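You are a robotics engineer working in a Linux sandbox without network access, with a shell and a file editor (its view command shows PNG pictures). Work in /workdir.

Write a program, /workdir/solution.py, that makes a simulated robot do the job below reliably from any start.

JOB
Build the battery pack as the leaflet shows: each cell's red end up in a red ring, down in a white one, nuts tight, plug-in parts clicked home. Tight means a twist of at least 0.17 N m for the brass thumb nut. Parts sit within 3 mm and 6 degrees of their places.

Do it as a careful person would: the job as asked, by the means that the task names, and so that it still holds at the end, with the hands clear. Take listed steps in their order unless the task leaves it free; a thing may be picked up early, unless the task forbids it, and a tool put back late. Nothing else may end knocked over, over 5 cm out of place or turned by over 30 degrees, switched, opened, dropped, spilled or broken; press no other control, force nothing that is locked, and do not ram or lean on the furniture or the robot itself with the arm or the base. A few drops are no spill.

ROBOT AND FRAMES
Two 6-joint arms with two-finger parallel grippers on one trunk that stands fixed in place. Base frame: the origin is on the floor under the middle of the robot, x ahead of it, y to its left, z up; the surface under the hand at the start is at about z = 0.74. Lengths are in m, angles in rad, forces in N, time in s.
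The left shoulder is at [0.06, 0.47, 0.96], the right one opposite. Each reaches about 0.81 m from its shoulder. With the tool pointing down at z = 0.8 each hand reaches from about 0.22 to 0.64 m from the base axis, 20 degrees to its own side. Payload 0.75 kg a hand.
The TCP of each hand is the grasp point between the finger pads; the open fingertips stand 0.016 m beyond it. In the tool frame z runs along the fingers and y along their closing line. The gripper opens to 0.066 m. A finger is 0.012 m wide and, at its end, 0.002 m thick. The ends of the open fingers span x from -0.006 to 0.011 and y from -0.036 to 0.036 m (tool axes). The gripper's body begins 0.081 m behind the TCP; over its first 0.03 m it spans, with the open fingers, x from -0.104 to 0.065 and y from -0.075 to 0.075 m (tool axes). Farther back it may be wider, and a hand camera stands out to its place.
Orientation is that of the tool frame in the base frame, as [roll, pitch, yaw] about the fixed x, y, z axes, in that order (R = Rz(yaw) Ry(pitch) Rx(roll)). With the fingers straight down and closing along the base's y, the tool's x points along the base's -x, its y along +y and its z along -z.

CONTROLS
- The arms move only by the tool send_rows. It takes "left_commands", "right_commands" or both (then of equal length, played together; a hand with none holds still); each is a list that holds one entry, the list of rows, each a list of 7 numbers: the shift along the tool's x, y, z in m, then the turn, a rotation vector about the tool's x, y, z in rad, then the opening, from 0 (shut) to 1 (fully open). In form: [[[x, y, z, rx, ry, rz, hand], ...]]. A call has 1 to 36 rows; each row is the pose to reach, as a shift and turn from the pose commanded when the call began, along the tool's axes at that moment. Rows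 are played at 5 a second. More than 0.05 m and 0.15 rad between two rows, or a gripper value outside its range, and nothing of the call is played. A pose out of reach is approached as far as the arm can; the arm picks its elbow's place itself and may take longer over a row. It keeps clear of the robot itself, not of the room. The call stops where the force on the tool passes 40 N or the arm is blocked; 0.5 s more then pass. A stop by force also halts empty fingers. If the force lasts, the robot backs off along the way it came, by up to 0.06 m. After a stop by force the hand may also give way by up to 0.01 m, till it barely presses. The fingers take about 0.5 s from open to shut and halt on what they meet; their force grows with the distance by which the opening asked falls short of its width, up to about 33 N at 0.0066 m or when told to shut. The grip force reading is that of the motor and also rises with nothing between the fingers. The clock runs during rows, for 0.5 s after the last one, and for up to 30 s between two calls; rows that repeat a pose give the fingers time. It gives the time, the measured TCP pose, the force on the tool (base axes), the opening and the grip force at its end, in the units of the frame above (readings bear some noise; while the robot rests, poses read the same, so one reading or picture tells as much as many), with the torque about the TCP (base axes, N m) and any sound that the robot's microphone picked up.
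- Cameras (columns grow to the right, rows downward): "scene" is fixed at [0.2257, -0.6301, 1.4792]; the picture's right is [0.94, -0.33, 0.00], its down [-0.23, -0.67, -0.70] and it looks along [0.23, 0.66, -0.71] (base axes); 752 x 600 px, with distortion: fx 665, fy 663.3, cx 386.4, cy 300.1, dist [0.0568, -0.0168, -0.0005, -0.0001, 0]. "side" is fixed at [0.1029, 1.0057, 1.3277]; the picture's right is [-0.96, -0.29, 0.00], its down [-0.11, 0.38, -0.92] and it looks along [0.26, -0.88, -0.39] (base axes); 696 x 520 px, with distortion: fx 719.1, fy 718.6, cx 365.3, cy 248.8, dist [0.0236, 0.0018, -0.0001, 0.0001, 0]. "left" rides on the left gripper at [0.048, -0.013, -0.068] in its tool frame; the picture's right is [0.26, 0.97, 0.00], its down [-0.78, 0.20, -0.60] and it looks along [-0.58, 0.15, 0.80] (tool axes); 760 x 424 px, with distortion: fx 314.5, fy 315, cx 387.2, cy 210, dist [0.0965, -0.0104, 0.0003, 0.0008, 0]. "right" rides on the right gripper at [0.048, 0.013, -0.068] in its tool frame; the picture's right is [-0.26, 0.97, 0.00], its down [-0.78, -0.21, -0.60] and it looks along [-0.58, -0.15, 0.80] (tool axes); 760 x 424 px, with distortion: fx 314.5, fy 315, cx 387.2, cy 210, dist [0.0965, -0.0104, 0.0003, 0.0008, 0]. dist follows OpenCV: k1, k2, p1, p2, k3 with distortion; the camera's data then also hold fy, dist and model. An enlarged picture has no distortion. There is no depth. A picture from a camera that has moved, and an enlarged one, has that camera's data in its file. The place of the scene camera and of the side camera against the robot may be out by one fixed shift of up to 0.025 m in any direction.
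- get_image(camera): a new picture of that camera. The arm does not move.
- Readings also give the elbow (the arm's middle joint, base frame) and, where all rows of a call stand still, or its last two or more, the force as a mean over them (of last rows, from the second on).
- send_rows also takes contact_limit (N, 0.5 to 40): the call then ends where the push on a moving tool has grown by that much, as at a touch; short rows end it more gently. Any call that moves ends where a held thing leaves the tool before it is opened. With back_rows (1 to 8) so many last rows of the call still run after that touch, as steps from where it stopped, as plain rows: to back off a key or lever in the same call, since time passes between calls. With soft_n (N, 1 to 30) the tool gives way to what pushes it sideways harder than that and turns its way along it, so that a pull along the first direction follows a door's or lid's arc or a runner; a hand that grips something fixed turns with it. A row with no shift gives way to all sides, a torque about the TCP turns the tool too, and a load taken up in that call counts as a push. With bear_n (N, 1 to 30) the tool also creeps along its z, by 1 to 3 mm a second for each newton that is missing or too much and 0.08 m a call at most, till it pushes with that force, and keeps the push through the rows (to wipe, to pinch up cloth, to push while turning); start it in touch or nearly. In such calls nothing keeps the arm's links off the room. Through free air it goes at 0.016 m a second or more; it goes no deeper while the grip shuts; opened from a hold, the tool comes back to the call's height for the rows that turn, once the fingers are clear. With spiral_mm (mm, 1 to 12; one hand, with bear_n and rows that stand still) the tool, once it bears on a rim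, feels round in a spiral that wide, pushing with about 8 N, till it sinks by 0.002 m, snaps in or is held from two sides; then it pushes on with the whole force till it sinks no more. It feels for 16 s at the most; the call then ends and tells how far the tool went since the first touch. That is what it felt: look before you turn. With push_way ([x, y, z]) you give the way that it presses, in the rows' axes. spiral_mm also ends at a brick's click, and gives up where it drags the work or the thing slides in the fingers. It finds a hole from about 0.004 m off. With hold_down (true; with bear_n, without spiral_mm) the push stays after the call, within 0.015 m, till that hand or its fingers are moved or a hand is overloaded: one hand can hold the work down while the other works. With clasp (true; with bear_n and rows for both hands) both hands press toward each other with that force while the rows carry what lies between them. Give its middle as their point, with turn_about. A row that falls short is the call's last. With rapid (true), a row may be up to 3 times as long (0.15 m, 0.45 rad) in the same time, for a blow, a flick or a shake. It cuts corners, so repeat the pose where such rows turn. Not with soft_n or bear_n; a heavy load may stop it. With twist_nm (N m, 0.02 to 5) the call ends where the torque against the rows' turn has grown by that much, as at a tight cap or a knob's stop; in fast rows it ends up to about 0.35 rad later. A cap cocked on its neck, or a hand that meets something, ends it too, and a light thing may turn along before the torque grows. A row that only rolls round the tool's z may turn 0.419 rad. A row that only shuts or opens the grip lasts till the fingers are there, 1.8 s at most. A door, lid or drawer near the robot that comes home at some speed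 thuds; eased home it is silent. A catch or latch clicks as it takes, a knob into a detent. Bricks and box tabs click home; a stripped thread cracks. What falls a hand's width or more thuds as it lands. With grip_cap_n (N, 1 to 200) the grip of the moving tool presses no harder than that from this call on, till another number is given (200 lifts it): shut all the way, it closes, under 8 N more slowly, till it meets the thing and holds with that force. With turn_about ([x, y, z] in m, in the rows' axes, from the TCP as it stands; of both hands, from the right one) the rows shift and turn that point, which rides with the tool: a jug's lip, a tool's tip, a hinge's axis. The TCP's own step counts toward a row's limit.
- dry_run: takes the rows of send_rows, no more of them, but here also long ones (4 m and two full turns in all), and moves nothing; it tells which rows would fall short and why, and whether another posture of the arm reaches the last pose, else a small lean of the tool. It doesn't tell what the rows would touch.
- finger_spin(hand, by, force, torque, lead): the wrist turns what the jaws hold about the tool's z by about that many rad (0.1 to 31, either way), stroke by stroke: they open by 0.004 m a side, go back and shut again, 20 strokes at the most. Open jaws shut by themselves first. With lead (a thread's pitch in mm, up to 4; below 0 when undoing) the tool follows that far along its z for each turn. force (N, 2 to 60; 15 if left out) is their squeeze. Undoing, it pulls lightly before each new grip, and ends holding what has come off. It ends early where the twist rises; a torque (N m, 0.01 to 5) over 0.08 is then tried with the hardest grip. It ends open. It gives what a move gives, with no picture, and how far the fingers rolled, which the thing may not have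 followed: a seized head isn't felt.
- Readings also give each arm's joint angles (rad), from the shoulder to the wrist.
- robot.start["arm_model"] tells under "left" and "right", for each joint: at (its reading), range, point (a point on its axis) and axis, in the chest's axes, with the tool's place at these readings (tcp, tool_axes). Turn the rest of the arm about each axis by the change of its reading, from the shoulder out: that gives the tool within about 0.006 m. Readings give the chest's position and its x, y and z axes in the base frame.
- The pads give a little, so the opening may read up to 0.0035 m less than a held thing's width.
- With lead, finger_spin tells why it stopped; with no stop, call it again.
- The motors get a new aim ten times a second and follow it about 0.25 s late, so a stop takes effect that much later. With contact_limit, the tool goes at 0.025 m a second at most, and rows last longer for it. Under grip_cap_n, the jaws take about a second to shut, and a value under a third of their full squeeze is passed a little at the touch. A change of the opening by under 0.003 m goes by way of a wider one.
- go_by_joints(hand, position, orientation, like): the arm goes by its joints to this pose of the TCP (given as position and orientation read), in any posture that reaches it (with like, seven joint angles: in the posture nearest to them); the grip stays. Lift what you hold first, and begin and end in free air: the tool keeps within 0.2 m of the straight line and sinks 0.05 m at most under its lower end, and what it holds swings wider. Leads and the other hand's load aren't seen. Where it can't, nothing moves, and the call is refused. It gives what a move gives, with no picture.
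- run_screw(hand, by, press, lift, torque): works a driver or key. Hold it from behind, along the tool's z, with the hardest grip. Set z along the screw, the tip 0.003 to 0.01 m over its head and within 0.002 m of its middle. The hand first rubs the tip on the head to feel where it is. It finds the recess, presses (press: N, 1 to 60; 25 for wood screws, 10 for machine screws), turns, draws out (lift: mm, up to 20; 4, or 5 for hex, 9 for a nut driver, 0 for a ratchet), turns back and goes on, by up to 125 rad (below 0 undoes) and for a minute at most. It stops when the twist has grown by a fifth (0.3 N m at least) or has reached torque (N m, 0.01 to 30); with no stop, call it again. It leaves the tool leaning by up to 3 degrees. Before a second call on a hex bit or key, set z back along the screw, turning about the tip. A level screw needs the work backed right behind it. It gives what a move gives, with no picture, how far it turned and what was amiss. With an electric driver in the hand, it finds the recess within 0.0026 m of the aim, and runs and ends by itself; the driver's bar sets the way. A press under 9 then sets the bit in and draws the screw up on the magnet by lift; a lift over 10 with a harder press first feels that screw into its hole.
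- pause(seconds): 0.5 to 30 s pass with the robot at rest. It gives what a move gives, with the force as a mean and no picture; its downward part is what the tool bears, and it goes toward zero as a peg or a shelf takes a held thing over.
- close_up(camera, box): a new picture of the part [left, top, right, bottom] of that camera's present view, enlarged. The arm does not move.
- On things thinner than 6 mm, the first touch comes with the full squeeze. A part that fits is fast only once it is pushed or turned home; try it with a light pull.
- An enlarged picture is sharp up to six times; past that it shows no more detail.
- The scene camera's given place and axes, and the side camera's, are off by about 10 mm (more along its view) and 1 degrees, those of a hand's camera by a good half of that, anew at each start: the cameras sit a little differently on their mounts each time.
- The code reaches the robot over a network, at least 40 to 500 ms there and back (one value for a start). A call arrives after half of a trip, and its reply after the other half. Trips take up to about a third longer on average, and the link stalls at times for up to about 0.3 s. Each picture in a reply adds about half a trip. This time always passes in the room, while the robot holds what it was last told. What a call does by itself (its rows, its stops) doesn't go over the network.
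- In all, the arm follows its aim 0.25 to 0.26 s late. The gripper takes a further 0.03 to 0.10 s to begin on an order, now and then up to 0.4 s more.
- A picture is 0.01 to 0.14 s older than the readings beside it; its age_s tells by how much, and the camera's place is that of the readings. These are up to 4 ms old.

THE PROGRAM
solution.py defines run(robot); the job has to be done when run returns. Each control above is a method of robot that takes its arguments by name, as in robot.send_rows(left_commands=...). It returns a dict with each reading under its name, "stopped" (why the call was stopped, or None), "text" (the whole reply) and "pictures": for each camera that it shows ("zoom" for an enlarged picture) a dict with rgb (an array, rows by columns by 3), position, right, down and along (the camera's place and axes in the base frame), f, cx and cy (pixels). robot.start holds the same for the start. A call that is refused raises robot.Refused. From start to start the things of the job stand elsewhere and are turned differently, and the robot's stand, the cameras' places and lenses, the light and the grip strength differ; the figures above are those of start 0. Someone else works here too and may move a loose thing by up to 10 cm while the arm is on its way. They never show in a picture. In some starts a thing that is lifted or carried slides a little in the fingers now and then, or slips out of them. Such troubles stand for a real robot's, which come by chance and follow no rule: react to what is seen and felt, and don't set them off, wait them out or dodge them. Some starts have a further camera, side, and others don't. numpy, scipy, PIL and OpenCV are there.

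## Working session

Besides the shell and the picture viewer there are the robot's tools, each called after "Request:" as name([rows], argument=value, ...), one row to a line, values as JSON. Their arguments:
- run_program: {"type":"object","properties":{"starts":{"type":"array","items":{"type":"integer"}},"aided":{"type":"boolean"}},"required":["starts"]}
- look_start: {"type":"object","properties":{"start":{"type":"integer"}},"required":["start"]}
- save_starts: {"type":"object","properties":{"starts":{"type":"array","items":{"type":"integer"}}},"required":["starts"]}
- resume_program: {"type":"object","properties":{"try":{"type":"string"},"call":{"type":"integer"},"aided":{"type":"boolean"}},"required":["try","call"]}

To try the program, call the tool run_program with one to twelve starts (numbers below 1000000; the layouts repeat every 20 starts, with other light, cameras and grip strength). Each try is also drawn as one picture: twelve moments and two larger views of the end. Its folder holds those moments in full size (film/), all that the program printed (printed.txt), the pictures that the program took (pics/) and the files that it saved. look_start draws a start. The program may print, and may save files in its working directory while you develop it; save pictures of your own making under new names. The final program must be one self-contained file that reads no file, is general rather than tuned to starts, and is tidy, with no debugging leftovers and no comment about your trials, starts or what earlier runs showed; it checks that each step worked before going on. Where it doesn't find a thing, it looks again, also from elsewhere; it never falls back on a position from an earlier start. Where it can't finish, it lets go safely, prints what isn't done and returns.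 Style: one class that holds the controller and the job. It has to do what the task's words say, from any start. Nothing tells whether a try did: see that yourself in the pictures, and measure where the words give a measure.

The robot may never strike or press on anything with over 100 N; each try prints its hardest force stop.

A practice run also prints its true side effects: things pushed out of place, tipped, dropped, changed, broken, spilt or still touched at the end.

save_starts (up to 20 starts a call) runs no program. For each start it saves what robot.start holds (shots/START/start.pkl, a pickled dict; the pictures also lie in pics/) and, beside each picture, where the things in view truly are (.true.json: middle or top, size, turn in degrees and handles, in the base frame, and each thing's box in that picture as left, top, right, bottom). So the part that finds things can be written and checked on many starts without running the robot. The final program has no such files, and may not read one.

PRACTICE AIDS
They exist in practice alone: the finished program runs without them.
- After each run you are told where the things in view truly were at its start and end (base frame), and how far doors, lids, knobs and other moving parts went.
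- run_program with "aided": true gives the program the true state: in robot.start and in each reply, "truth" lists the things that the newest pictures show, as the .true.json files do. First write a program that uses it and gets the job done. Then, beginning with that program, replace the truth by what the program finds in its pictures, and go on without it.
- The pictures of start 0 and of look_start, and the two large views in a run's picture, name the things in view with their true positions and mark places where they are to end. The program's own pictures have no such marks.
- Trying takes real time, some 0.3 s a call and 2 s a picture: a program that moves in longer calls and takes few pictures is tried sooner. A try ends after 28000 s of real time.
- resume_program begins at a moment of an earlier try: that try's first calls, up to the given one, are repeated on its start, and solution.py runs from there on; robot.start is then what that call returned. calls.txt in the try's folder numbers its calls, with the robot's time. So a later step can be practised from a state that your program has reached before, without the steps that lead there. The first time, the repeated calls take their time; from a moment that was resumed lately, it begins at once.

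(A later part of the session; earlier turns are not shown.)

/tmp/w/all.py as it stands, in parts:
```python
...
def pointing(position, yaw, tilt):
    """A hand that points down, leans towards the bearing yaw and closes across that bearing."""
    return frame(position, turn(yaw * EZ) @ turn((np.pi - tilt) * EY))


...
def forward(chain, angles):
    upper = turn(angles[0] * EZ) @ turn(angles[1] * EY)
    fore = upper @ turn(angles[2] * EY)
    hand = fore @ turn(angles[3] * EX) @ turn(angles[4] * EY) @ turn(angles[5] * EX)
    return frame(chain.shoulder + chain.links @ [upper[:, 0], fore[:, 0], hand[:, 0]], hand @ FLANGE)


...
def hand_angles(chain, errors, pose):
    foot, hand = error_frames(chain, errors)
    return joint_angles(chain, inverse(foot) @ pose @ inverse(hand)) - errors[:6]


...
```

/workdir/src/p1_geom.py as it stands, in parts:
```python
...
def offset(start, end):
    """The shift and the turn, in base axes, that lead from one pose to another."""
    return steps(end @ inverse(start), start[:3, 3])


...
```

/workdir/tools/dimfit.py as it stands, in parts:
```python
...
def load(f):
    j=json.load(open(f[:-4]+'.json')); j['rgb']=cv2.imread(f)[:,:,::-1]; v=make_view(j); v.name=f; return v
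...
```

```bash
cd /workdir && cat src/p6*.py; cat tools/devrun.py tools/lib.py; cat solution.py
```

```text
# ---------------------------------------------------------------------------- the job

TABLE = 0.74
COUNTS = {"cell": 8, "grid": 1, "plate": 2, "cover": 1, "nut": 2, "board": 1, "fuse": 1, "probe": 1}


class PackBuilder:
    """Drives the two arms by what their cameras show and builds the pack."""

    def __init__(self, robot):
        self.robot, start = robot, robot.start
        chest = frame(start["chest position"], squared(start["chest axes"]))
        self.left, self.right = self.arms = [
            Record(side=side, chain=make_chain(start["arm_model"][side], chest), errors=np.zeros(18),
                   eye=None, lens=None, mat=COLOURS["mat"], held=None, grip=None, opening=SPAN,
                   sag=np.array([0, -7, 0, 0, 0, 0]) * 1e-3, friction=np.array([3.5, 13, 10, 5, 7, 6]) * 1e-3)
            for side in ("left", "right")]
        self.take_readings(start)
        for arm in self.arms:
            arm.sent = arm.tool
            arm.camera = inverse(arm.tool) @ make_view(start["pictures"][arm.side]).pose
        self.level, self.holder = TABLE, None
        self.parts, self.stands = [], []

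    # ------------------------------------------------------------------------ readings and rows

    def call(self, control, **arguments):
        reply = getattr(self.robot, control)(**arguments)
        self.take_readings(reply)
        return reply

    def take_readings(self, reply):
        for arm in self.arms:
            if arm.side + "_position" in reply:
                axes = Rotation.from_euler("xyz", reply[arm.side + "_orientation"]).as_matrix()
                arm.width = reply[arm.side + "_gripper_width"]
                self.update_pose(arm, frame(reply[arm.side + "_position"], axes))

    def update_pose(self, arm, tool):
        arm.tool, arm.angles = tool, joint_angles(arm.chain, tool)
        arm.pose = hand_pose(arm.chain, arm.errors, arm.angles)
        if arm.held:
            arm.held.pose = arm.pose @ arm.grip

    def other(self, arm):
        return self.left if arm is self.right else self.right

    def angles_for(self, arm, pose):
        return hand_angles(arm.chain, arm.errors, pose)

    def ease_at(self, arm, *poses):
        return min(ease(arm.chain, self.angles_for(arm, pose)) for pose in poses)

    def send(self, arm, aims, **options):
        """Play tool poses as rows."""
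        for first in range(0, len(aims), 36):
            changes = [inverse(arm.sent) @ aim for aim in aims[first:first + 36]]
            rows = [np.r_[change[:3, 3], turn_vector(change), arm.opening / SPAN].tolist() for change in changes]
            reply = self.call("send_rows", **{arm.side + "_commands": [rows]}, **options)
            arm.sent = aims[first:first + 36][-1]
            if reply["stopped"]:
                break
        return reply

    def drive(self, arm, path, free=True, **options):
        """Take the arm through these angles, each joint led by its sag and friction, which free moves refine."""
        aims, start, last, ways = [], arm.angles, arm.angles, np.zeros(6)
        for angles in path:
            moves = np.abs(angles - last) > 4e-4
            ways, last = np.where(moves, np.sign(angles - last), ways), np.where(moves, angles, last)
            aims.append(forward(arm.chain, angles + arm.sag + ways * arm.friction))
        reply = self.send(arm, aims + aims[-1:], **options)
        if free and not reply["stopped"]:
            short = np.abs(ways) * (path[-1] - arm.angles).clip(-0.01, 0.01)
            share = 0.15 if np.abs(path[-1] - start).max() > 0.15 else 0.5
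            arm.sag += (1 - share) * short
            arm.friction = (arm.friction + share * ways * short).clip(0.001, 0.03)
        return reply

    def line(self, start, end, stride):
        """Poses along the straight way between two poses."""
        step = offset(start, end)
        number = int(max(length(step[:3]) / stride, length(step[3:]) / min(0.11, 8 * stride))) + 1
        return [motion(step * k / number, start[:3, 3]) @ start for k in range(1, number + 1)]

    def sweep(self, arm, start, end, stride):
        """Poses on a straight way, with the hand turning as the joints allow."""
        first, last = self.angles_for(arm, start), self.angles_for(arm, end)
        turning = [hand_pose(arm.chain, arm.errors, angles) for angles in np.linspace(first, last, 9)]
        angle = 8 * max(length(offset(a, b)[3:]) for a, b in zip(turning, turning[1:]))
        number = int(max((length(end[:3, 3] - start[:3, 3]) + 0.1 * angle) / stride, 3.3 * 0.1 * angle / stride)) + 1
        return [frame(position, hand_pose(arm.chain, arm.errors, angles)[:3, :3]) for position, angles in
                zip(np.linspace(start[:3, 3], end[:3, 3], number + 1), np.linspace(first, last, number + 1))][1:]

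    def glide(self, arm, goal, stride=6 * MM, **options):
        path = [self.angles_for(arm, pose) for pose in self.line(arm.pose, goal, stride)]
        return self.drive(arm, path, **options)

    def settle(self, arm, goal, tolerance):
        """Correct the hand until it is within the tolerance of the goal; tells whether it got there."""
        for tries_left in range(6, -1, -1):
            miss = offset(arm.pose, goal)
            if length(miss[:3]) < tolerance and length(miss[3:]) < 12 * tolerance:
                return True
            if tries_left:
                self.glide(arm, goal)
        return False

    def set_opening(self, arm, width, **options):
        arm.opening = float(np.clip(width, 0, SPAN))
        return self.send(arm, [forward(arm.chain, arm.angles + arm.sag)], **options)

    # ------------------------------------------------------------------------ getting about

    def bodies(self, *but):
        known = [self.holder] * (self.holder is not None) + self.stands + self.parts
        return [body for body in known if not any(body is skipped for skipped in but)]

    def room(self, pose, points, *but):
        """How far points that go with a hand at this pose keep from the mat and from all on it."""
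        points = place(pose, points)
        return min(points[:, 2].min() - self.level, clearance(points, self.bodies(*but)), 0.05)

    def travel(self, arm, goal, alone=True):
        """Take the hand and what it holds to a pose in free air, over whatever is in the way."""
        points = hand_points(max(arm.width, arm.opening))
        if arm.held:
            points = np.r_[points, place(arm.grip, arm.held.model.corners)]
        carried = [each.held for each in self.arms]
        top = max(arm.pose[2, 3], goal[2, 3])
        routes = [(arm.pose, goal)] + [tuple(raised(end, top + rise - end[2, 3]) for end in (arm.pose, goal))
                                       for rise in np.arange(0, 0.2, 0.02)]
        for start, end in routes:
            crossing = [start] + self.sweep(arm, start, end, 12 * MM)
            if all(self.room(pose, points, *carried) > 14 * MM for pose in crossing):
                break
        else:
            raise RuntimeError("there is no free way for the hand")
        other = self.other(arm)
        gap = min(length(place(pose, -0.11 * EZ) - place(other.pose, -0.11 * EZ)) for pose in crossing)
        if alone and gap < 0.29:
            self.park(other)
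        poses = self.line(arm.pose, start, 20 * MM) if start[2, 3] > arm.pose[2, 3] else []
        poses += self.sweep(arm, start, end, 35 * MM) + (self.line(end, goal, 20 * MM) if end[2, 3] > goal[2, 3] else [])
        reply = self.drive(arm, [self.angles_for(arm, pose) for pose in poses])
        if reply["stopped"] or length(offset(arm.pose, goal)[:3]) > 25 * MM:
            raise RuntimeError(f"the {arm.side} hand was held up ({reply['stopped']})")

    def park(self, arm):
        shoulder = arm.chain.shoulder
        goal = pointing([shoulder[0] + 0.3, 0.72 * shoulder[1], self.level + 0.2], 0, 0)
        if arm.held:
            goal[:3, :3] = arm.pose[:3, :3]
        if length(goal[:3, 3] - arm.pose[:3, 3]) > 20 * MM:
            self.travel(arm, goal, alone=False)

    def outward(self, arm, point):
        return bearing(point - arm.chain.shoulder)

    def vantage(self, arm, point, yaw, tilt, distance, ahead=18 * DEG, aside=0):
        """The hand's pose from which its camera sees the point clear of the fingers."""
        pose = pointing(0, yaw, tilt)
        sight = unit(np.array([-np.tan(ahead), np.tan(aside), 1]))
        pose[:3, 3] = point - pose[:3, :3] @ (arm.eye[:3, 3] + distance * sight)
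        return pose

    def face(self, arm, point, yaws, distance, least_tilt=0):
        """Bring the camera to look at the point, from one of the yaws and as steeply as the arm can."""
        for tilt in np.arange(least_tilt, 50 * DEG, 5 * DEG):
            for yaw in yaws:
                goal = self.vantage(arm, point, yaw, tilt, distance)
                if self.ease_at(arm, goal) > 0.2 and self.room(goal, hand_points(arm.opening)) > 15 * MM:
                    self.travel(arm, goal)
                    return True
        return False

    # ------------------------------------------------------------------------ looking

    def look(self, arm, bodies=(), margin=10 * MM):
        """A picture from the hand's camera, enlarged to the bodies if there are any."""
        if bodies:
            points = np.concatenate([place(body.pose, body.model.corners) for body in bodies])
            local = place(inverse(arm.pose @ arm.eye), points)
            flat = (local[:, :2] / np.maximum(local[:, 2:], 0.02)).clip(-1.2, 1.2)
            pixels = arm.lens.centre + arm.lens.focal * flat * (1 + arm.lens.bulge * length(flat)[:, None] ** 2)
            half = np.maximum(np.ptp(pixels, axis=0) / 2 + arm.lens.focal * margin / local[:, 2].mean(), arm.lens.size / 11)
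            middle = (pixels.min(0) + pixels.max(0)) / 2
            box = np.r_[(middle - half).clip(0, arm.lens.size * 0.8), (middle + half).clip(arm.lens.size * 0.2, arm.lens.size)]
            picture = self.call("close_up", camera=arm.side, box=box.astype(int).tolist())["pictures"]["zoom"]
        else:
            picture = self.call("get_image", camera=arm.side)["pictures"][arm.side]
        view = make_view(picture)
        self.update_pose(arm, view.pose @ inverse(arm.camera))
        view.pose = arm.pose @ arm.eye
        hide_fingers(view, arm.pose, arm.width)
        return view

    def fit(self, view, bodies, spread, doubt=None, pivot=None):
        """Fit the bodies to the view and, where it bears that out, move them there."""
        pivot = bodies[0].pose[:3, 3] if pivot is None else pivot
        result = align(view, bodies, self.bodies(*bodies), pivot, spread, doubt)
        result.good = result.share > 0.45 and result.count > 12
        for body in bodies if result.good else ():
            body.pose = result.change @ body.pose
        return result

    def find_camera(self, arm):
        """Learn from the fingers in a picture how the camera sits on the hand."""
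        for attempt in range(4):
            picture = self.call("get_image", camera=arm.side)["pictures"][arm.side]
            view = make_view(picture)
            view.pose = inverse(TIPS) @ arm.camera
            hand, share = fit_fingers(view, arm.width)
            if share > 0.6:
                arm.eye = inverse(hand) @ view.pose
                arm.lens = Record(focal=view.focal, centre=view.centre, bulge=picture["dist"][0],
                                  size=np.array(view.usable.shape[::-1]))
                return
            self.travel(arm, pointing([0.3 + 0.03 * attempt, 0.4 * arm.chain.shoulder[1], self.level + 0.2], 0, 0))
        raise RuntimeError(f"the {arm.side} camera does not show the fingers")

    def spots(self):
        """Places on the table to look at, the middle first."""
        return [np.array([x, y, self.level]) for y in (0, 0.2, -0.22, 0.36, -0.36) for x in (0.5, 0.39, 0.59)]

    def find_holder(self):
        arm = self.right
        for spot in self.spots():
            if not self.face(arm, spot, [0, self.outward(arm, spot)], 0.33):
                continue
            view = self.look(arm)
            guess = Record(model=holder_model(["white"] * 8), pose=holder_guess(view, self.level))
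            if guess.pose is None or not self.fit(view, [guess], leeway(12, 4), (12 * MM, 4 * DEG)).good:
                continue
            self.holder = read_holder(view, guess.pose)
            if self.holder:
                self.holder.pose = upright(self.holder.pose[:3, 3], bearing(self.holder.pose[:3, 0]))
                return
        raise RuntimeError("the holder was not found")

    def calibrate(self, arm, number):
        """Learn the arm's errors from views of the holder in widely different postures."""
        centre, sights = place(self.holder.pose, 25 * MM * EZ), []
        goals = [self.vantage(arm, centre, self.outward(arm, centre) + yaw * DEG, tilt * DEG, distance, aside=aside * DEG)
                 for yaw in range(-75, 76, 15) for tilt in (-10, 0, 10, 20, 30, 40)
                 for distance in (0.23, 0.28, 0.33) for aside in (-25, 0, 25)]
        goals = [goal for goal in goals if self.ease_at(arm, goal) > 0.2 and 0.14 < goal[2, 3] - self.level < 0.25
                 and goal[0, 3] < centre[0] + 0.02 and goal[1, 3] * np.sign(arm.chain.shoulder[1]) > -0.06]
        postures = np.array([self.angles_for(arm, goal) for goal in goals]) * (3, 2, 2, 1, 1, 0.6)
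        chosen = [length(postures - postures.mean(0)).argmin()]
        while len(chosen) < min(number + 4, len(goals)):
            chosen.append(length(postures[:, None] - postures[chosen]).min(1).argmax())
        for index in chosen[:1] + sorted(chosen[1:number], key=lambda k: postures[k, 5]) + chosen[number:]:
            self.travel(arm, goals[index])
            doubt = (35 * MM, 9 * DEG) if not sights else (15 * MM, 4 * DEG)
            view, seen = self.look(arm, [self.holder], doubt[0]), Record(**vars(self.holder))
            result = align(view, [seen], [], centre, leeway(20, 5), doubt)
            self.note("cal", arm.side, round(result.share, 2), steps(result.change, centre) / np.r_[[MM] * 3, [DEG] * 3])
            if result.share > 0.5:
                seen.pose = result.change @ seen.pose
                lever = np.eye(6)
                lever[:3, 3:] = np.cross(arm.pose[:3, 3] - centre, np.eye(3))
                sights.append(Record(angles=arm.angles, hand=inverse(seen.pose) @ arm.pose, weight=np.linalg.inv(
                    np.linalg.cholesky(lever @ result.spread @ lever.T + leeway(0.2, 0.08)))))
                self.solve_errors(arm, sights)
                centre = place(self.holder.pose, 25 * MM * EZ)
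                colours = colours_at(view, place(seen.pose, np.insert(rim(oblong(190, 115), 5 * MM)[0], 2, 0, axis=1)))
                arm.mat = np.median(colours, axis=0) if len(sights) == 1 else arm.mat
            if len(sights) == number:
                return
        if len(sights) < 4:
            raise RuntimeError(f"the {arm.side} camera does not show the holder well enough")

    def solve_errors(self, arm, sights):
        """Fit the arm's errors to the sights; the right arm's also settle where the holder stands."""
        sizes = np.r_[ERROR_SIZES, np.array([0.05, 0.05, 0.05, 0, 0, 0.2]) * (arm is self.right)]
        holder = self.holder.pose

        def misses(scaled):
            values = scaled * sizes
            moved = motion(values[18:], holder[:3, 3]) @ holder
            return np.concatenate([sight.weight @ offset(hand_pose(arm.chain, values[:18], sight.angles), moved @ sight.hand)
                                   for sight in sights] + [scaled])

        result = least_squares(misses, np.r_[arm.errors / ERROR_SIZES, np.zeros(6)], loss="soft_l1", f_scale=3, max_nfev=8)
        self.note("rms", np.sqrt((result.fun[:-24] ** 2).mean()).round(2))
        values = result.x * sizes
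        arm.errors, self.holder.pose = values[:18], motion(values[18:], holder[:3, 3]) @ holder
        self.level = self.holder.pose[2, 3]
        self.update_pose(arm, arm.tool)

    def missing(self, kind):
        return COUNTS[kind] - sum(part.kind == kind for part in self.parts)

    def survey(self, arm):
        """Take note of the parts in the hand's view that are not known yet."""
        view = self.look(arm)
        for kind in COUNTS:
            for pose in sightings(view, kind, self.level, arm.mat) if self.missing(kind) else ():
                if clearance(pose[None, :3, 3], [self.holder] + self.parts) < 6 * MM:
                    continue
                trials = [Record(kind=kind, model=MODELS[kind], pose=pose @ upright(0, yaw), seat=None, sure=False)
                          for yaw in ((0, np.pi) if kind in ("cover", "board") else (0,))]
                results = [self.fit(view, [trial], leeway((4, 4, 1), (0.5, 0.5, 8)), (6 * MM, 5 * DEG)) for trial in trials]
                result, part = max(zip(results, trials), key=lambda pair: pair[0].share)
                self.note("seen", kind, part.pose[:3, 3] / MM, round(bearing(part.pose[:3, 1]) / DEG), [round(r.share, 2) for r in results])
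                if result.good and self.missing(kind):
                    self.parts.append(part)
                    if kind in STANDS:
                        self.stands.append(Record(model=STANDS[kind], pose=part.pose))

    def search_parts(self, kinds, near=None):
        """Look over the table until no part of these kinds is missing; tells whether that came about."""
        spots = self.spots() if near is None else [near] + sorted(self.spots(), key=lambda spot: length(spot - near))
        for swing in (0, 1):
            for spot in spots:
                if not any(self.missing(kind) for kind in kinds):
                    return True
                arm = self.left if spot[1] > 0 else self.right
                if not arm.held and self.face(arm, spot, [swing * self.outward(arm, spot)], 0.31 - 0.05 * swing):
                    self.survey(arm)
        return not any(self.missing(kind) for kind in kinds)

    def prepare(self):
        for arm in self.arms:
            self.find_camera(arm)
        self.find_holder()
        self.calibrate(self.right, 8)
        self.calibrate(self.left, 6)
        self.search_parts(COUNTS)
# development harness: logs calls, saves views and checkpoints
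import pickle,json,glob,sys,time,os,traceback,shutil
os.makedirs('src',exist_ok=True)
for f in sorted(glob.glob('/workdir/src/p[0-9]*.py')): shutil.copy(f,'src/')
SRC=''.join(open(f).read()+'\n' for f in sorted(glob.glob('src/p[0-9]*.py')))
open('all.py','w').write(SRC)
exec(compile(SRC,'all.py','exec'))
np.set_printoptions(precision=1,suppress=True,linewidth=200)
cv2.setNumThreads(1)
U6=np.r_[[MM]*3,[DEG]*3]
class Dev(PackBuilder):
    def __init__(s,robot,resume=None):
        s.n=0; s.t=0; s.nv=0; s.logf=open('log.txt','w'); s.trace=[]; s.t0=time.time()
        if resume is None: super().__init__(robot)
        else:
            f=[g for g in glob.glob(resume) if abs(pickle.load(open(g,'rb'))['t']-robot.start['time'])<0.011]
            s.__dict__.update(pickle.load(open(f[0],'rb'))); s.robot=robot; s.take_readings(robot.start)
            for p in s.parts: p.model=MODELS[p.kind]
            s.note('resumed',f[0])
    def note(s,*a):
        print('%d t%.0f'%(s.n,s.t),*[round(float(x),2) if isinstance(x,(float,np.floating)) else x for x in a],file=s.logf,flush=True)
    def call(s,control,**k):
        r=super().call(control,**k); s.n+=1; s.t=r.get('time',s.t); s.reply=r
        if r.get('stopped') or 'ound' in r['text'] or 'hear' in r['text']: s.note('REPLY',control,r.get('stopped'),'|',[l for l in r['text'].split('\n') if not l.startswith(('left_','right_','chest','time'))])
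        return r
    def drive(s,arm,path,free=True,**k):
        a0=arm.angles; sag=arm.sag.copy(); fr=arm.friction.copy()
        r=super().drive(arm,path,free,**k)
        s.trace.append(dict(n=s.n,side=arm.side,start=a0,path=np.array(path),end=arm.angles,sent=arm.sent,sag=sag,fr=fr,free=free,miss=offset(arm.pose,hand_pose(arm.chain,arm.errors,path[-1])),F=r[arm.side+'_force'],M=r[arm.side+'_ft_torque']))
        return r
    def look(s,arm,bodies=(),margin=10*MM):
        v=super().look(arm,bodies,margin); v.name='v%04d'%s.n
        pickle.dump(dict(png=cv2.imencode('.jpg',v.rgb[:,:,::-1],[1,97])[1],usable=cv2.imencode('.png',v.usable)[1],focal=v.focal,centre=v.centre,pose=v.pose,side=arm.side,hand=arm.pose,width=arm.width,mat=arm.mat,level=s.level,angles=arm.angles,
            bodies=[(getattr(b,'kind',None) or [k for k in STANDS if len(STANDS[k].corners)==len(b.model.corners) and np.allclose(STANDS[k].corners,b.model.corners)][0]+' stand',b.pose,any(b is c for c in bodies),getattr(b,'paints',None)) for b in s.bodies()]),open(v.name+'.pkl','wb'))
        return v
    def checkpoint(s,name):
        d={k:v for k,v in s.__dict__.items() if k not in('robot','logf','trace','reply','t0')}
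        pickle.dump(d,open('cp_%s.pkl'%name,'wb')); s.note('CHECKPOINT',name,'time',s.t,'real %.0f cpu %.0f'%(time.time()-s.t0,time.process_time()))
    def finish(s):
        pickle.dump(s.trace,open('trace.pkl','wb')); s.checkpoint('end')
def dev(robot,body,resume=None):
    d=Dev(robot,resume)
    try: body(d)
    except Exception:
        d.note(traceback.format_exc()); print(traceback.format_exc()[-600:])
    d.finish()
import pickle,json,glob,sys,time,os
PARTS=sorted(glob.glob('/workdir/src/p[0-9]*.py'))
for f in PARTS: exec(compile(open(f).read(),f,'exec'))
np.set_printoptions(precision=2,suppress=True,linewidth=200)
def rd(r,h): return frame(r[h+'_position'],Rotation.from_euler('xyz',r[h+'_orientation']).as_matrix())
def overlay(v,bodies,others=(),sc=1,reach=3):
    e=expected_edges(v,bodies,others); im=cv2.resize(v.rgb[:,:,::-1].copy(),None,fx=sc,fy=sc,interpolation=cv2.INTER_CUBIC)
    if len(e.points):
        s,w=find_edges(v,e,reach)
        for p,a,b in zip(e.pixels,s,w):
            cv2.circle(im,tuple((((p+.5)*sc-.5)*16).astype(int)),12,(0,255,0) if b>0 and abs(a)<1 else (0,255,255) if b>0 else (255,0,255),-1,cv2.LINE_AA,4)
    return im
def mont(ims,cols,out='/workdir/v/m.png',sc=1):
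    h=max(i.shape[0] for i in ims); w=max(i.shape[1] for i in ims); rows=-(-len(ims)//cols)
    M=np.zeros((rows*h,cols*w,3),np.uint8)
    for k,i in enumerate(ims): M[k//cols*h:k//cols*h+i.shape[0],k%cols*w:k%cols*w+i.shape[1]]=i
    cv2.imwrite(out,cv2.resize(M,None,fx=sc,fy=sc,interpolation=cv2.INTER_AREA))
U6=np.r_[[MM]*3,[DEG]*3]
def loadv(f):
    d=pickle.load(open(f,'rb')); rgb=np.ascontiguousarray(cv2.imdecode(d['png'],1)[:,:,::-1])
    v=Record(**d); v.rgb=rgb; v.usable=cv2.imdecode(d['usable'],0); v.colour=cv2.GaussianBlur(rgb.astype(np.float32)@OPPONENT.T,(0,0),0.8)
    v.bodies=[Record(kind=k,pose=p,aim=a,model=holder_model(pt) if k=='holder' else STANDS[k[:-6]] if k.endswith('stand') else MODELS[k]) for k,p,a,pt in d['bodies']]
    return v
def label(im,t):
    im=np.ascontiguousarray(im); cv2.putText(im,t,(5,22),0,0.7,(0,255,255),2); return im
def plot(series,out='/workdir/v/m.png',w=1400,h=150):
    ims=[]
    for name,*ys in series:
        im=np.full((h,w,3),255,np.uint8); lo=min(np.min(y) for y in ys); hi=max(np.max(y) for y in ys)+1e-9
        f=lambda y:np.c_[60+np.arange(len(y))*(w-70)/len(y),h-8-(np.array(y)-lo)/(hi-lo)*(h-16)].astype(np.int32)
        if lo<0<hi: cv2.line(im,(60,f([0])[0,1]),(w,f([0])[0,1]),(200,200,200))
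        for y,c in zip(ys,[(200,0,0),(0,0,220),(0,150,0),(0,0,0)]):
            cv2.polylines(im,[f(y)],False,c,1,cv2.LINE_AA)
            for p in f(y): cv2.circle(im,tuple(map(int,p)),2,c,-1)
        for t,yy in(('%.1f'%hi,14),(name,h//2),('%.1f'%lo,h-4)): cv2.putText(im,t,(2,yy),0,.45,(0,0,0))
        im[-1]=0; ims.append(im)
    cv2.imwrite(out,np.vstack(ims))
exec(open('/workdir/tools/devrun.py').read())
def body(d):
    L=[]
    d.park(d.left)
    a=d.right
    g=pointing([.491,-.002,.90],60*DEG,25*DEG)
    d.travel(a,g)
    T=forward(a.chain,d.angles_for(a,g))
    r=d.call('go_by_joints',hand='right',position=T[:3,3].tolist(),orientation=Rotation.from_matrix(T[:3,:3]).as_euler('xyz').tolist(),like=d.reply['right_joint angles'])
    a.sent=T; q0=joint_angles(a.chain,T)
    def rec(tag):
        L.append((tag,joint_angles(a.chain,a.sent)-q0,a.angles-q0,np.array(d.reply['right_joint angles']),d.t,d.reply['right_force'],d.reply['right_ft_torque'])); pickle.dump(L,open('L.pkl','wb'))
    rec('sync')
    for k in range(4): d.call('pause',seconds=0.5); rec('pause')
    for k in range(8): d.send(a,[T]); rec('zero')
    for k in range(3): d.send(a,[T]*6); rec('zero6')
    for k in range(16): d.send(a,[forward(a.chain,q0+np.eye(6)[4]*k*1e-3)]); rec('j4')
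    for k in range(3): d.call('pause',seconds=0.5); rec('pause')
    for k in range(16): d.send(a,[forward(a.chain,q0+np.eye(6)[4]*(15-5*k)*1e-3)]*5); rec('j4x5')
    d.send(a,[T]); rec('back')
    for k in range(30): d.send(a,[raised(T,-k*MM)]); rec('z')
    for k in range(10): d.send(a,[raised(T,-(30+3*k+j)*MM) for j in range(3)],contact_limit=40); rec('zlim')
def run(robot): dev(robot,body)
```

View /workdir/start0/pics/000_scene.png

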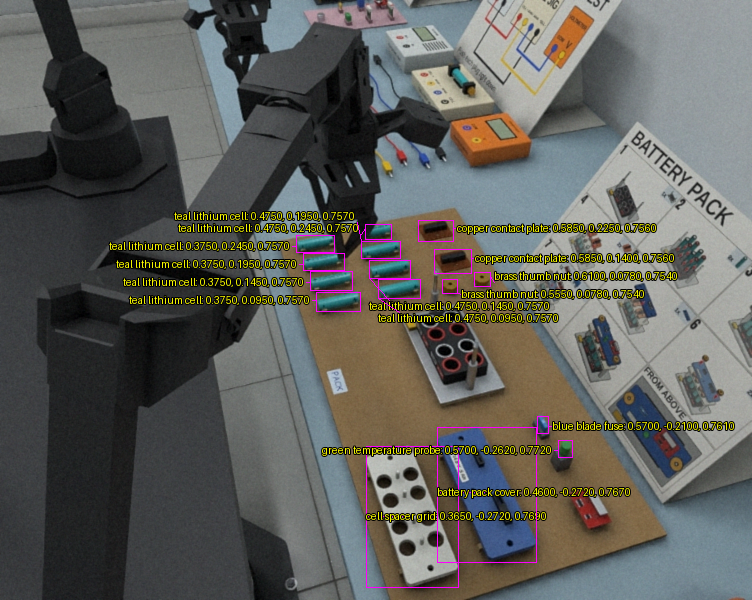

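```bash
cd /workdir && ls runs v | head -80; ls runs/009_start12; cat runs/009_start12/log.txt | head -30; ls runs/007_start12 | head -60; cat runs/007_start12/log.txt
```

```text
runs:
002_start13
003_start12
004_start0
004_start12
004_start13
004_start5
005_start1
005_start12
005_start8
006_start1
006_start12
006_start8
007_start12
008_start12
009_start12

v:
all_a.png
all_b.png
cal.pkl
cal1.txt
cams.pkl
dims.pkl
fv.pkl
m.png
m2.png
L.pkl
all.py
calls.txt
cp_end.pkl
film
film.png
log.txt
pics
printed.txt
solution.py
src
trace.pkl
94 t126 CHECKPOINT end time 125.9 real 102 cpu 1
all.py
calls.txt
cp_end.pkl
cp_prepared.pkl
film
film.png
log.txt
pics
printed.txt
solution.py
src
trace.pkl
v0004.pkl
v0006.pkl
v0008.pkl
v0010.pkl
v0012.pkl
v0014.pkl
v0016.pkl
v0018.pkl
v0020.pkl
v0022.pkl
v0024.pkl
v0026.pkl
v0028.pkl
v0030.pkl
v0032.pkl
v0034.pkl
v0036.pkl
v0038.pkl
v0041.pkl
v0044.pkl
v0046.pkl
v0048.pkl
v0050.pkl
v0052.pkl
v0054.pkl
v0056.pkl
v0058.pkl
v0060.pkl
v0062.pkl
v0064.pkl
v0066.pkl
v0068.pkl
v0070.pkl
v0072.pkl
v0074.pkl
v0076.pkl
v0078.pkl
v0080.pkl
v0082.pkl
v0084.pkl
v0086.pkl
v0088.pkl
v0090.pkl
v0092.pkl
v0094.pkl
v0096.pkl
6 t8 cal right 0.88 [-3.3  0.9 -2.6 -2.7 -0.4  0.2]
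6 t8 rms 5.8
8 t14 cal right 0.27 [-12.6 -17.4   7.1   0.9  -2.   -0.9]
10 t18 cal right 0.73 [-13.1  16.1   6.4  -0.5  -2.5  -0.6]
10 t18 rms 0.97
12 t22 cal right 0.91 [-0.1  0.9 -0.4  0.2  0.5  0.2]
12 t22 rms 0.16
14 t26 cal right 0.83 [-0.5 -0.9 -1.6 -0.1  0.1 -0.1]
14 t26 rms 0.32
16 t32 cal right 0.89 [-0.9  0.8  1.   0.   0.1 -0.1]
16 t32 rms 0.47
18 t36 cal right 0.8 [-0.5  0.1 -0.5  0.  -0.1 -0. ]
18 t36 rms 0.46
20 t40 cal right 0.85 [-0.1 -0.  -0.  -0.   0.1  0. ]
20 t40 rms 0.44
22 t44 cal right 0.85 [-0.2  0.3  0.3 -0.   0.3 -0.1]
22 t44 rms 0.46
24 t49 cal left 0.84 [ -5.4 -18.4  15.7  -4.3   0.5   0.8]
24 t49 rms 3.18
26 t55 cal left 0.87 [ -6.   -2.6 -11.5  -0.2   1.8  -0.9]
26 t55 rms 0.39
28 t59 cal left 0.86 [-0.5 -0.3  1.   0.1 -0.   0.1]
28 t59 rms 0.21
30 t63 cal left 0.9 [-0.2  0.1  0.3  0.   0.   0.1]
30 t63 rms 0.24
32 t67 cal left 0.75 [-0.1  0.5  0.7 -0.1 -0.   0.1]
32 t67 rms 0.26
34 t71 cal left 0.86 [ 0.2  0.5  1.  -0.  -0.1  0. ]
34 t71 rms 0.35
36 t75 seen cell [488.4 150.5 754. ] 90 [np.float64(0.63)]
36 t75 seen cell [476.5 100.  754.1] -90 [np.float64(1.0)]
36 t75 seen cover [ 464.  -267.   755.8] 0 [np.float64(0.48), np.float64(0.79)]
38 t79 seen cell [386.5 149.5 754.1] 90 [np.float64(0.66)]
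38 t79 seen cell [376.3  98.9 754.3] -90 [np.float64(0.97)]
38 t79 seen nut [612.5  83.2 745. ] -90 [np.float64(0.75)]
38 t79 seen nut [556.7  83.4 745.2] 106 [np.float64(0.96)]
38 t79 seen fuse [ 479.6 -192.3  749.5] -129 [0.0]
38 t79 seen fuse [ 573.5 -204.7  749.5] -177 [np.float64(0.81)]
38 t79 seen probe [ 573.5 -256.5  747.3] -133 [np.float64(0.62)]
41 t88 seen grid [635.9 235.2 755.5] 162 [np.float64(0.03)]
41 t88 seen plate [587.1 145.6 745.1] 0 [np.float64(0.92)]
41 t88 seen board [ 574.5 -326.4  759.4] -1 [np.float64(0.19), np.float64(0.59)]
44 t94 seen cell [477.6 250.4 754.5] 90 [np.float64(0.8)]
44 t94 seen cell [476.  200.2 754.6] -90 [np.float64(0.84)]
44 t94 seen plate [586.5 231.1 745.2] 1 [np.float64(0.97)]
46 t97 seen cell [376.1 249.9 754.3] -89 [np.float64(0.86)]
46 t97 seen cell [376.7 199.6 754.6] -90 [np.float64(0.84)]
62 t120 seen grid [ 519.5 -406.   755.5] -90 [np.float64(0.0)]
70 t132 seen grid [289.   68.1 755.5] -142 [np.float64(0.02)]
82 t150 seen grid [ 294.7 -106.4  755.5] -179 [np.float64(0.05)]
96 t171 CHECKPOINT prepared time 170.9 real 218 cpu 25
96 t171 holder [508.  -45.4 745.5] -89.58 ['white', 'white', 'red', 'red', 'white', 'white', 'red', 'red']
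96 t171 left [-0.3  0.2  0.1  2.6  2.3  0. ] [ 7.7 -1.6 -1.2  0.5 -0.3 -0.2] [ 0.6  1.   1.  -0.2 -0.   0. ] [116.  98.  70.]
96 t171 right [ 0.   0.4 -0.3  1.2 -1.6  5.2] [ 0.  -0.   0.   0.2 -0.2  0. ] [0.7 0.1 2.8 0.  0.  0.1] [138.  109.   74.5]
103 t183 settle (0, 0, 0) [ 0.8 -1.5 -1.   0.4  0.2 -0.4] False 6 [ 0.  -0.3  0.5 -0.2 -0.   0.3] [  2.  -14.4   8.6  -0.3  -3.7   2.5] [ 2.5 11.   8.5  4.2  1.   1. ]
110 t193 settle (0, 0, -15) [ 1.7  1.1 -0.7 -0.1 -0.2  0.4] False 7 [ 0.6 -0.2  1.3  0.2 -0.2 -0.3] [  1.7 -16.1  12.3  -3.8 -14.2   2.1] [ 2.9 17.1  4.8  2.   3.8  1.6]
117 t202 settle (1, 0, -15) [-1.5 -0.6 -3.3 -0.3  0.7  0.1] False 7 [ 0.9 -0.1 -0.2 -0.2 -0.2 -0. ] [  1.5 -11.9   2.   -5.4  -3.7   3.6] [ 2.8 14.7  3.2  4.1  1.5  2.6]
121 t207 Traceback (most recent call last):
  File "<string>", line 43, in dev
  File "solution.py", line 14, in body
    m=offset(a.pose,G)/U6; ok=d.settle(a,G,0.3*MM); d.note('settle',dv,m,ok,d.n-n,offset(a.pose,G)/U6,a.sag*1e3,a.friction*1e3)
                              ~~~~~~~~^^^^^^^^^^^^
  File "all.py", line 804, in settle
    self.glide(arm, goal)
    ~~~~~~~~~~^^^^^^^^^^^
  File "all.py", line 795, in glide
    return self.drive(arm, path, **options)
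           ~~~~~~~~~~^^^^^^^^^^^^^^^^^^^^^^
  File "<string>", line 28, in drive
  File "all.py", line 770, in drive
    reply = self.send(arm, aims + aims[-1:], **options)
  File "all.py", line 757, in send
    reply = self.call("send_rows", **{arm.side + "_commands": [rows]}, **options)
  File "<string>", line 23, in call
  File "all.py", line 726, in call
    reply = getattr(self.robot, control)(**arguments)
           ~~~~~~~~~~~~^^
Refused: row 1 steps farther than a row can; nothing moved

121 t207 CHECKPOINT end time 206.7 real 247 cpu 25
```

```bash
cd /workdir && cat > /tmp/a.py <<'E'
exec(open('tools/lib.py').read())
np.set_printoptions(precision=1,suppress=True,linewidth=200)
L=pickle.load(open('runs/009_start12/L.pkl','rb'))
cp=pickle.load(open('runs/009_start12/cp_end.pkl','rb'))
ch=cp['right'].chain
T=pointing([.491,-.002,.90],60*DEG,25*DEG); q0=hand_angles(ch,np.zeros(18),T); print(q0*1000)
for tag,c,a,j,t,F,M in L:
    if tag in('zero','zero6'): continue
    print('%-6s'%tag,c*1e3,(c-a)*1e3,offset(forward(ch,q0+c),forward(ch,q0+a))[:3]*1e3,round(t,1))
E
python3 /tmp/a.py
```

```text
[ 791.  -599.6  719.3  125.2 1030.8 -297.8]
sync   [0. 0. 0. 0. 0. 0.] [ 1.4 -9.3 -4.1 -2.9 -0.1  2.7] [-0.7 -1.2 -7.4] 6.4
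pause  [0. 0. 0. 0. 0. 0.] [ 1.6 -9.3 -5.5 -3.9  0.   3.6] [-0.9 -1.4 -7.9] 7.8
pause  [0. 0. 0. 0. 0. 0.] [ 1.5 -9.2 -7.  -3.9  1.4  3.6] [-1.  -1.4 -8.3] 9.1
pause  [0. 0. 0. 0. 0. 0.] [  1.2 -10.6  -4.5  -3.   -1.5   2.8] [-1.1 -1.4 -8.5] 10.5
pause  [0. 0. 0. 0. 0. 0.] [  1.3 -10.5  -5.8  -3.2  -0.4   3.1] [-1.1 -1.5 -8.8] 11.8
j4     [ 0. -0.  0.  0. -0. -0.] [  0.9 -12.7  -7.4  -2.5  -1.6   4.6] [ -1.7  -1.9 -10.9] 27.7
j4     [ 0. -0.  0.  0.  1. -0.] [  0.8 -12.4  -8.2  -2.4  -0.    4.5] [ -1.6  -1.8 -10.9] 28.8
j4     [ 0. -0.  0.  0.  2.  0.] [  0.9 -12.3 -11.9  -2.6   3.5   3.3] [ -1.7  -2.  -11.9] 29.8
j4     [ 0. -0.  0. -0.  3. -0.] [  0.9 -12.9 -11.2  -2.3   3.4   3.1] [ -1.6  -1.9 -12. ] 30.9
j4     [ 0. -0.  0.  0.  4. -0.] [  1.2 -12.9 -11.8  -3.6   4.7   4. ] [ -1.5  -1.8 -12.1] 32.0
j4     [ 0. -0.  0.  0.  5. -0.] [  1.2 -13.1 -12.2  -3.6   6.3   4.1] [ -1.4  -1.7 -12.3] 33.0
j4     [ 0. -0.  0. -0.  6.  0.] [  1.  -12.8 -13.   -3.6   7.8   4. ] [ -1.4  -1.6 -12.3] 34.1
j4     [ 0.  0.  0. -0.  7.  0.] [  1.  -13.  -13.4  -3.6   9.4   4.1] [ -1.2  -1.5 -12.4] 35.2
j4     [ 0.  0.  0.  0.  8. -0.] [  0.4 -13.8  -7.1  -2.1  -7.4   2.1] [ -2.7  -2.4 -11.8] 36.3
j4     [ 0. -0.  0.  0.  9. -0.] [  0.4 -13.7  -6.9  -2.1  -6.7   2. ] [ -2.5  -2.3 -11.6] 37.3
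j4     [ 0. -0.  0.  0. 10.  0.] [  0.4 -14.3  -5.4  -2.1  -6.5   1.9] [ -2.3  -2.1 -11.5] 38.4
j4     [ 0.  0.  0. -0. 11.  0.] [  0.1 -14.1  -5.8  -0.8  -5.    1. ] [ -2.2  -2.  -11.4] 39.5
j4     [ 0. -0.  0.  0. 12. -0.] [ -0.1 -13.8  -6.7  -0.8  -3.4   0.9] [ -2.1  -1.8 -11.4] 40.5
j4     [ 0. -0.  0. -0. 13. -0.] [  0.2 -14.8  -5.7  -1.2  -1.4   1.4] [ -1.7  -1.5 -11.5] 41.6
j4     [ 0. -0.  0.  0. 14.  0.] [  0.4 -14.5  -8.   -1.5   1.5   1.9] [ -1.6  -1.6 -12. ] 42.7
j4     [ 0.  0.  0.  0. 15. -0.] [  0.2 -15.6  -6.1  -0.7  -0.2   1.3] [ -1.5  -1.6 -12.1] 43.8
pause  [ 0.  0.  0.  0. 15. -0.] [  0.1 -15.4  -7.2  -0.7   0.7   1.2] [ -1.6  -1.6 -12.3] 45.1
pause  [ 0.  0.  0.  0. 15. -0.] [ -0.1 -14.9  -9.1  -0.7   2.1   1.2] [ -1.8  -1.6 -12.6] 46.5
pause  [ 0.  0.  0.  0. 15. -0.] [ -0.3 -14.7 -10.1  -0.7   3.    1.1] [ -1.9  -1.6 -12.8] 47.8
j4x5   [ 0.  0.  0.  0. 15. -0.] [ -0.2 -15.4  -9.6  -0.4   2.2   1. ] [ -1.9  -1.7 -13.1] 49.7
j4x5   [ 0. -0.  0.  0. 10.  0.] [ -0.5 -15.4  -9.6  -0.3  -2.8   0.7] [ -2.7  -2.2 -13.5] 51.6
j4x5   [ 0. -0.  0.  0.  5. -0.] [ -0.4 -15.9 -12.9  -0.1   1.4   1.2] [ -2.6  -2.3 -14.8] 53.4
j4x5   [ 0. -0.  0.  0. -0. -0.] [ -0.2 -15.9 -13.3  -0.8   1.8   1.8] [ -2.6  -2.3 -14.9] 55.3
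j4x5   [ 0. -0.  0.  0. -5.  0.] [ -0.1 -15.8 -13.7  -0.7   3.4   1.9] [ -2.4  -2.2 -14.9] 57.2
j4x5   [  0.  -0.   0.   0. -10.   0.] [ -0.6 -15.2 -10.7  -0.6  -7.4   1.1] [ -3.5  -2.8 -14.2] 59.0
j4x5   [  0.  -0.   0.   0. -15.  -0.] [  0.2 -15.  -10.6  -2.3  -5.8   2.6] [ -3.1  -2.7 -13.9] 60.9
j4x5   [  0.   0.   0.  -0. -20.  -0.] [ -0.1 -15.3 -10.2  -1.3  -2.3   3.7] [ -2.6  -2.2 -13.7] 62.8
j4x5   [  0.  -0.   0.  -0. -25.  -0.] [ -0.2 -16.3  -8.   -1.2  -8.4   3.4] [ -3.2  -2.6 -14. ] 64.7
j4x5   [  0.  -0.   0.   0. -30.   0.] [ -0.2 -15.8  -9.2  -0.8  -3.2   3.3] [ -2.6  -2.2 -13.8] 66.5
j4x5   [  0.  -0.   0.  -0. -35.  -0.] [ -0.  -15.9  -4.7  -1.3 -10.6   3.2] [ -2.9  -2.4 -12.8] 68.4
j4x5   [  0.   0.   0.   0. -40.  -0.] [  0.  -16.1  -9.9  -1.8   0.2   4.1] [ -2.2  -1.9 -14. ] 70.3
j4x5   [  0.  -0.   0.   0. -45.   0.] [ -0.6 -16.4  -7.5   1.   -8.3   0.8] [ -3.   -2.5 -14.1] 72.2
j4x5   [  0.  -0.   0.   0. -50.  -0.] [ -0.2 -15.6  -8.6  -1.4  -5.3   3.5] [ -2.8  -2.2 -13.7] 74.0
j4x5   [  0.  -0.   0.  -0. -55.   0.] [ -0.2 -16.2  -6.9  -1.4 -11.4   3.3] [ -3.4  -2.7 -14. ] 75.9
j4x5   [  0.  -0.   0.   0. -60.   0.] [ -0.  -18.9  -0.9  -2.  -13.6   5.2] [ -2.8  -2.1 -13.6] 77.8
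back   [0. 0. 0. 0. 0. 0.] [ -0.5 -16.5  -7.4   0.9   6.4  -1.6] [ -1.   -0.9 -12.8] 78.8
z      [0. 0. 0. 0. 0. 0.] [  0.2 -15.7 -10.   -0.1   2.7  -0.4] [ -1.7  -1.9 -13.5] 79.9
z      [ 0.   0.6  2.3  0.2 -2.8 -0.4] [  0.2 -15.2  -8.    0.1   0.1  -0.8] [ -1.7  -1.9 -12.6] 81.0
z      [ 0.   1.2  4.5  0.4 -5.6 -0.8] [  0.  -16.2  -2.2   1.2  -6.5  -2. ] [ -1.7  -1.9 -11.6] 82.0
z      [ 0.   1.8  6.7  0.6 -8.5 -1.2] [  0.  -15.6  -0.2   1.4  -9.   -2.4] [ -1.7  -1.9 -10.7] 83.1
z      [  0.    2.5   8.9   0.9 -11.3  -1.7] [  0.  -13.8  -2.3   1.2  -4.6  -2.2] [ -1.4  -1.6 -10. ] 84.2
z      [  0.    3.1  11.    1.1 -14.   -2.1] [ -0.4 -14.2   0.6   1.8  -4.9  -4.9] [-1.1 -1.1 -9.2] 85.3
z      [  0.    3.8  13.2   1.3 -16.8  -2.5] [ -0.5 -13.4   1.5   1.9  -6.6  -5.3] [-1.2 -1.1 -8.5] 86.3
z      [  0.    4.4  15.3   1.5 -19.6  -2.9] [ -0.3 -13.7   5.1   1.8  -9.   -5.4] [-0.9 -0.9 -7.5] 87.4
z      [  0.    5.1  17.4   1.7 -22.4  -3.3] [ -0.2 -10.9   1.1   3.2  -5.3  -5.9] [-0.7 -1.2 -7. ] 88.5
z      [  0.    5.8  19.5   2.  -25.1  -3.7] [ -0.3 -10.8   3.2   3.4  -7.5  -6.4] [-0.7 -1.1 -6.3] 89.6
z      [  0.    6.5  21.5   2.2 -27.8  -4.2] [ -0.6 -11.3   6.1   3.4  -8.9  -7. ] [-0.6 -0.7 -5.6] 90.6
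z      [  0.    7.3  23.6   2.4 -30.6  -4.6] [ -0.6 -13.2  10.4   3.6 -11.2  -7.3] [-0.3 -0.4 -5.4] 91.7
z      [  0.    8.   25.6   2.6 -33.3  -5. ] [ -0.7 -12.4  11.    3.8 -12.6  -7.7] [-0.4 -0.4 -4.8] 92.8
z      [  0.    8.7  27.6   2.9 -36.   -5.4] [ -0.6 -11.9  10.8   3.8 -12.9  -7.6] [-0.4 -0.5 -4.6] 93.8
z      [  0.    9.5  29.6   3.1 -38.7  -5.8] [ -0.7 -13.   12.    4.2 -14.   -7.9] [-0.4 -0.5 -4.9] 94.9
z      [  0.   10.2  31.5   3.3 -41.4  -6.2] [ -0.6 -12.    5.4   4.2  -8.3  -8.1] [-0.6 -0.9 -6.3] 96.0
z      [  0.   11.   33.5   3.5 -44.1  -6.7] [ -0.3 -11.    5.7   3.2  -9.8  -5.7] [-0.7 -1.  -5.7] 97.1
z      [  0.   11.8  35.4   3.8 -46.8  -7.1] [ -0.5 -10.5   6.4   3.1 -10.1  -5.9] [-0.7 -0.8 -5.1] 98.1
z      [  0.   12.6  37.3   4.  -49.5  -7.5] [ -0.9 -11.    8.8   5.7 -11.3  -7.9] [-0.4 -0.7 -4.7] 99.2
z      [  0.   13.4  39.1   4.2 -52.1  -7.9] [ -0.3 -13.4  11.8   3.6 -13.5  -6.3] [-0.3 -0.6 -5.2] 100.3
z      [  0.   14.2  41.    4.5 -54.8  -8.3] [ -0.5 -12.3   6.1   3.3  -8.9  -5.9] [-0.7 -0.8 -6.3] 101.3
z      [  0.   15.1  42.8   4.7 -57.4  -8.7] [ -1.1 -13.2   2.8   5.1  -8.3  -7.9] [-1.3 -1.3 -8.1] 102.4
z      [  0.   15.9  44.7   4.9 -60.1  -9.2] [ -1.1 -12.7   4.1   5.3 -10.2  -8.2] [-1.3 -1.3 -7.4] 103.5
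z      [  0.   16.8  46.5   5.2 -62.7  -9.6] [ -0.8 -10.8   2.9   3.8  -7.   -7.2] [-1.  -1.  -6.4] 104.6
z      [  0.   17.6  48.2   5.4 -65.3 -10. ] [ -0.6 -10.8   3.    4.4  -9.2  -7.4] [-1.1 -1.4 -6.5] 105.6
z      [  0.   18.5  50.    5.7 -67.9 -10.4] [ -0.6 -10.7   5.7   4.7 -11.8  -7.8] [-1.  -1.3 -5.7] 106.7
z      [  0.   19.4  51.7   5.9 -70.5 -10.8] [-0.6 -9.9  3.1  4.2 -9.2 -7.4] [-1.1 -1.3 -5.9] 107.8
z      [  0.   20.3  53.5   6.1 -73.1 -11.2] [ -0.5 -10.7   5.4   4.3 -10.6  -7.5] [-0.9 -1.2 -5.7] 108.8
z      [  0.   21.2  55.2   6.4 -75.7 -11.7] [ -1.5  -9.9   5.2   7.1 -10.5 -10. ] [-1.  -1.1 -5.3] 109.9
z      [  0.   22.1  56.8   6.6 -78.3 -12.1] [-1.4 -8.1  3.7  6.4 -8.9 -9.6] [-1.  -1.  -4.6] 111.2
zlim   [  0.   24.9  61.8   7.4 -86.  -13.3] [ -1.7 -10.2   3.5   6.2  -8.7  -7.7] [-1.3 -1.  -6. ] 112.6
zlim   [  0.   27.8  66.6   8.1 -93.6 -14.6] [-1.1 -8.8  3.7  5.4 -8.5 -6.9] [-1. -1. -5.] 114.1
zlim   [   0.    30.8   71.2    8.8 -101.2  -15.9] [ -1.8  -9.5   5.7   6.8  -9.4 -10.4] [-1.  -0.7 -4.8] 115.6
zlim   [   0.    33.9   75.7    9.6 -108.6  -17.1] [ -1.3 -12.    7.1   4.9 -11.   -8.7] [-1.1 -0.8 -5.9] 117.1
zlim   [   0.    37.    80.    10.4 -116.   -18.4] [-1.4 -8.8  2.   6.4 -6.5 -9.6] [-1.1 -1.1 -5.5] 118.5
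zlim   [   0.    40.3   84.1   11.2 -123.4  -19.7] [-0.7 -9.6  0.9  3.7 -8.4 -5.3] [-1.6 -1.6 -6.5] 120.0
zlim   [   0.    43.6   88.1   11.9 -130.6  -20.9] [-1.3 -5.8 -0.   5.6 -7.8 -7.3] [-1.5 -1.4 -4.4] 121.5
zlim   [   0.    47.1   92.    12.7 -137.8  -22.2] [ -1.4  -5.5   0.9   6.8  -8.6 -10.2] [-1.4 -1.4 -4. ] 123.0
zlim   [   0.    50.6   95.7   13.5 -145.   -23.5] [ -1.7  -7.4   2.7   7.   -8.6 -10.6] [-1.3 -1.1 -4.5] 124.4
zlim   [   0.    54.1   99.3   14.4 -152.1  -24.8] [ -1.7 -10.3   5.4   7.8 -10.2 -11.1] [-1.2 -1.1 -5.5] 125.9
```

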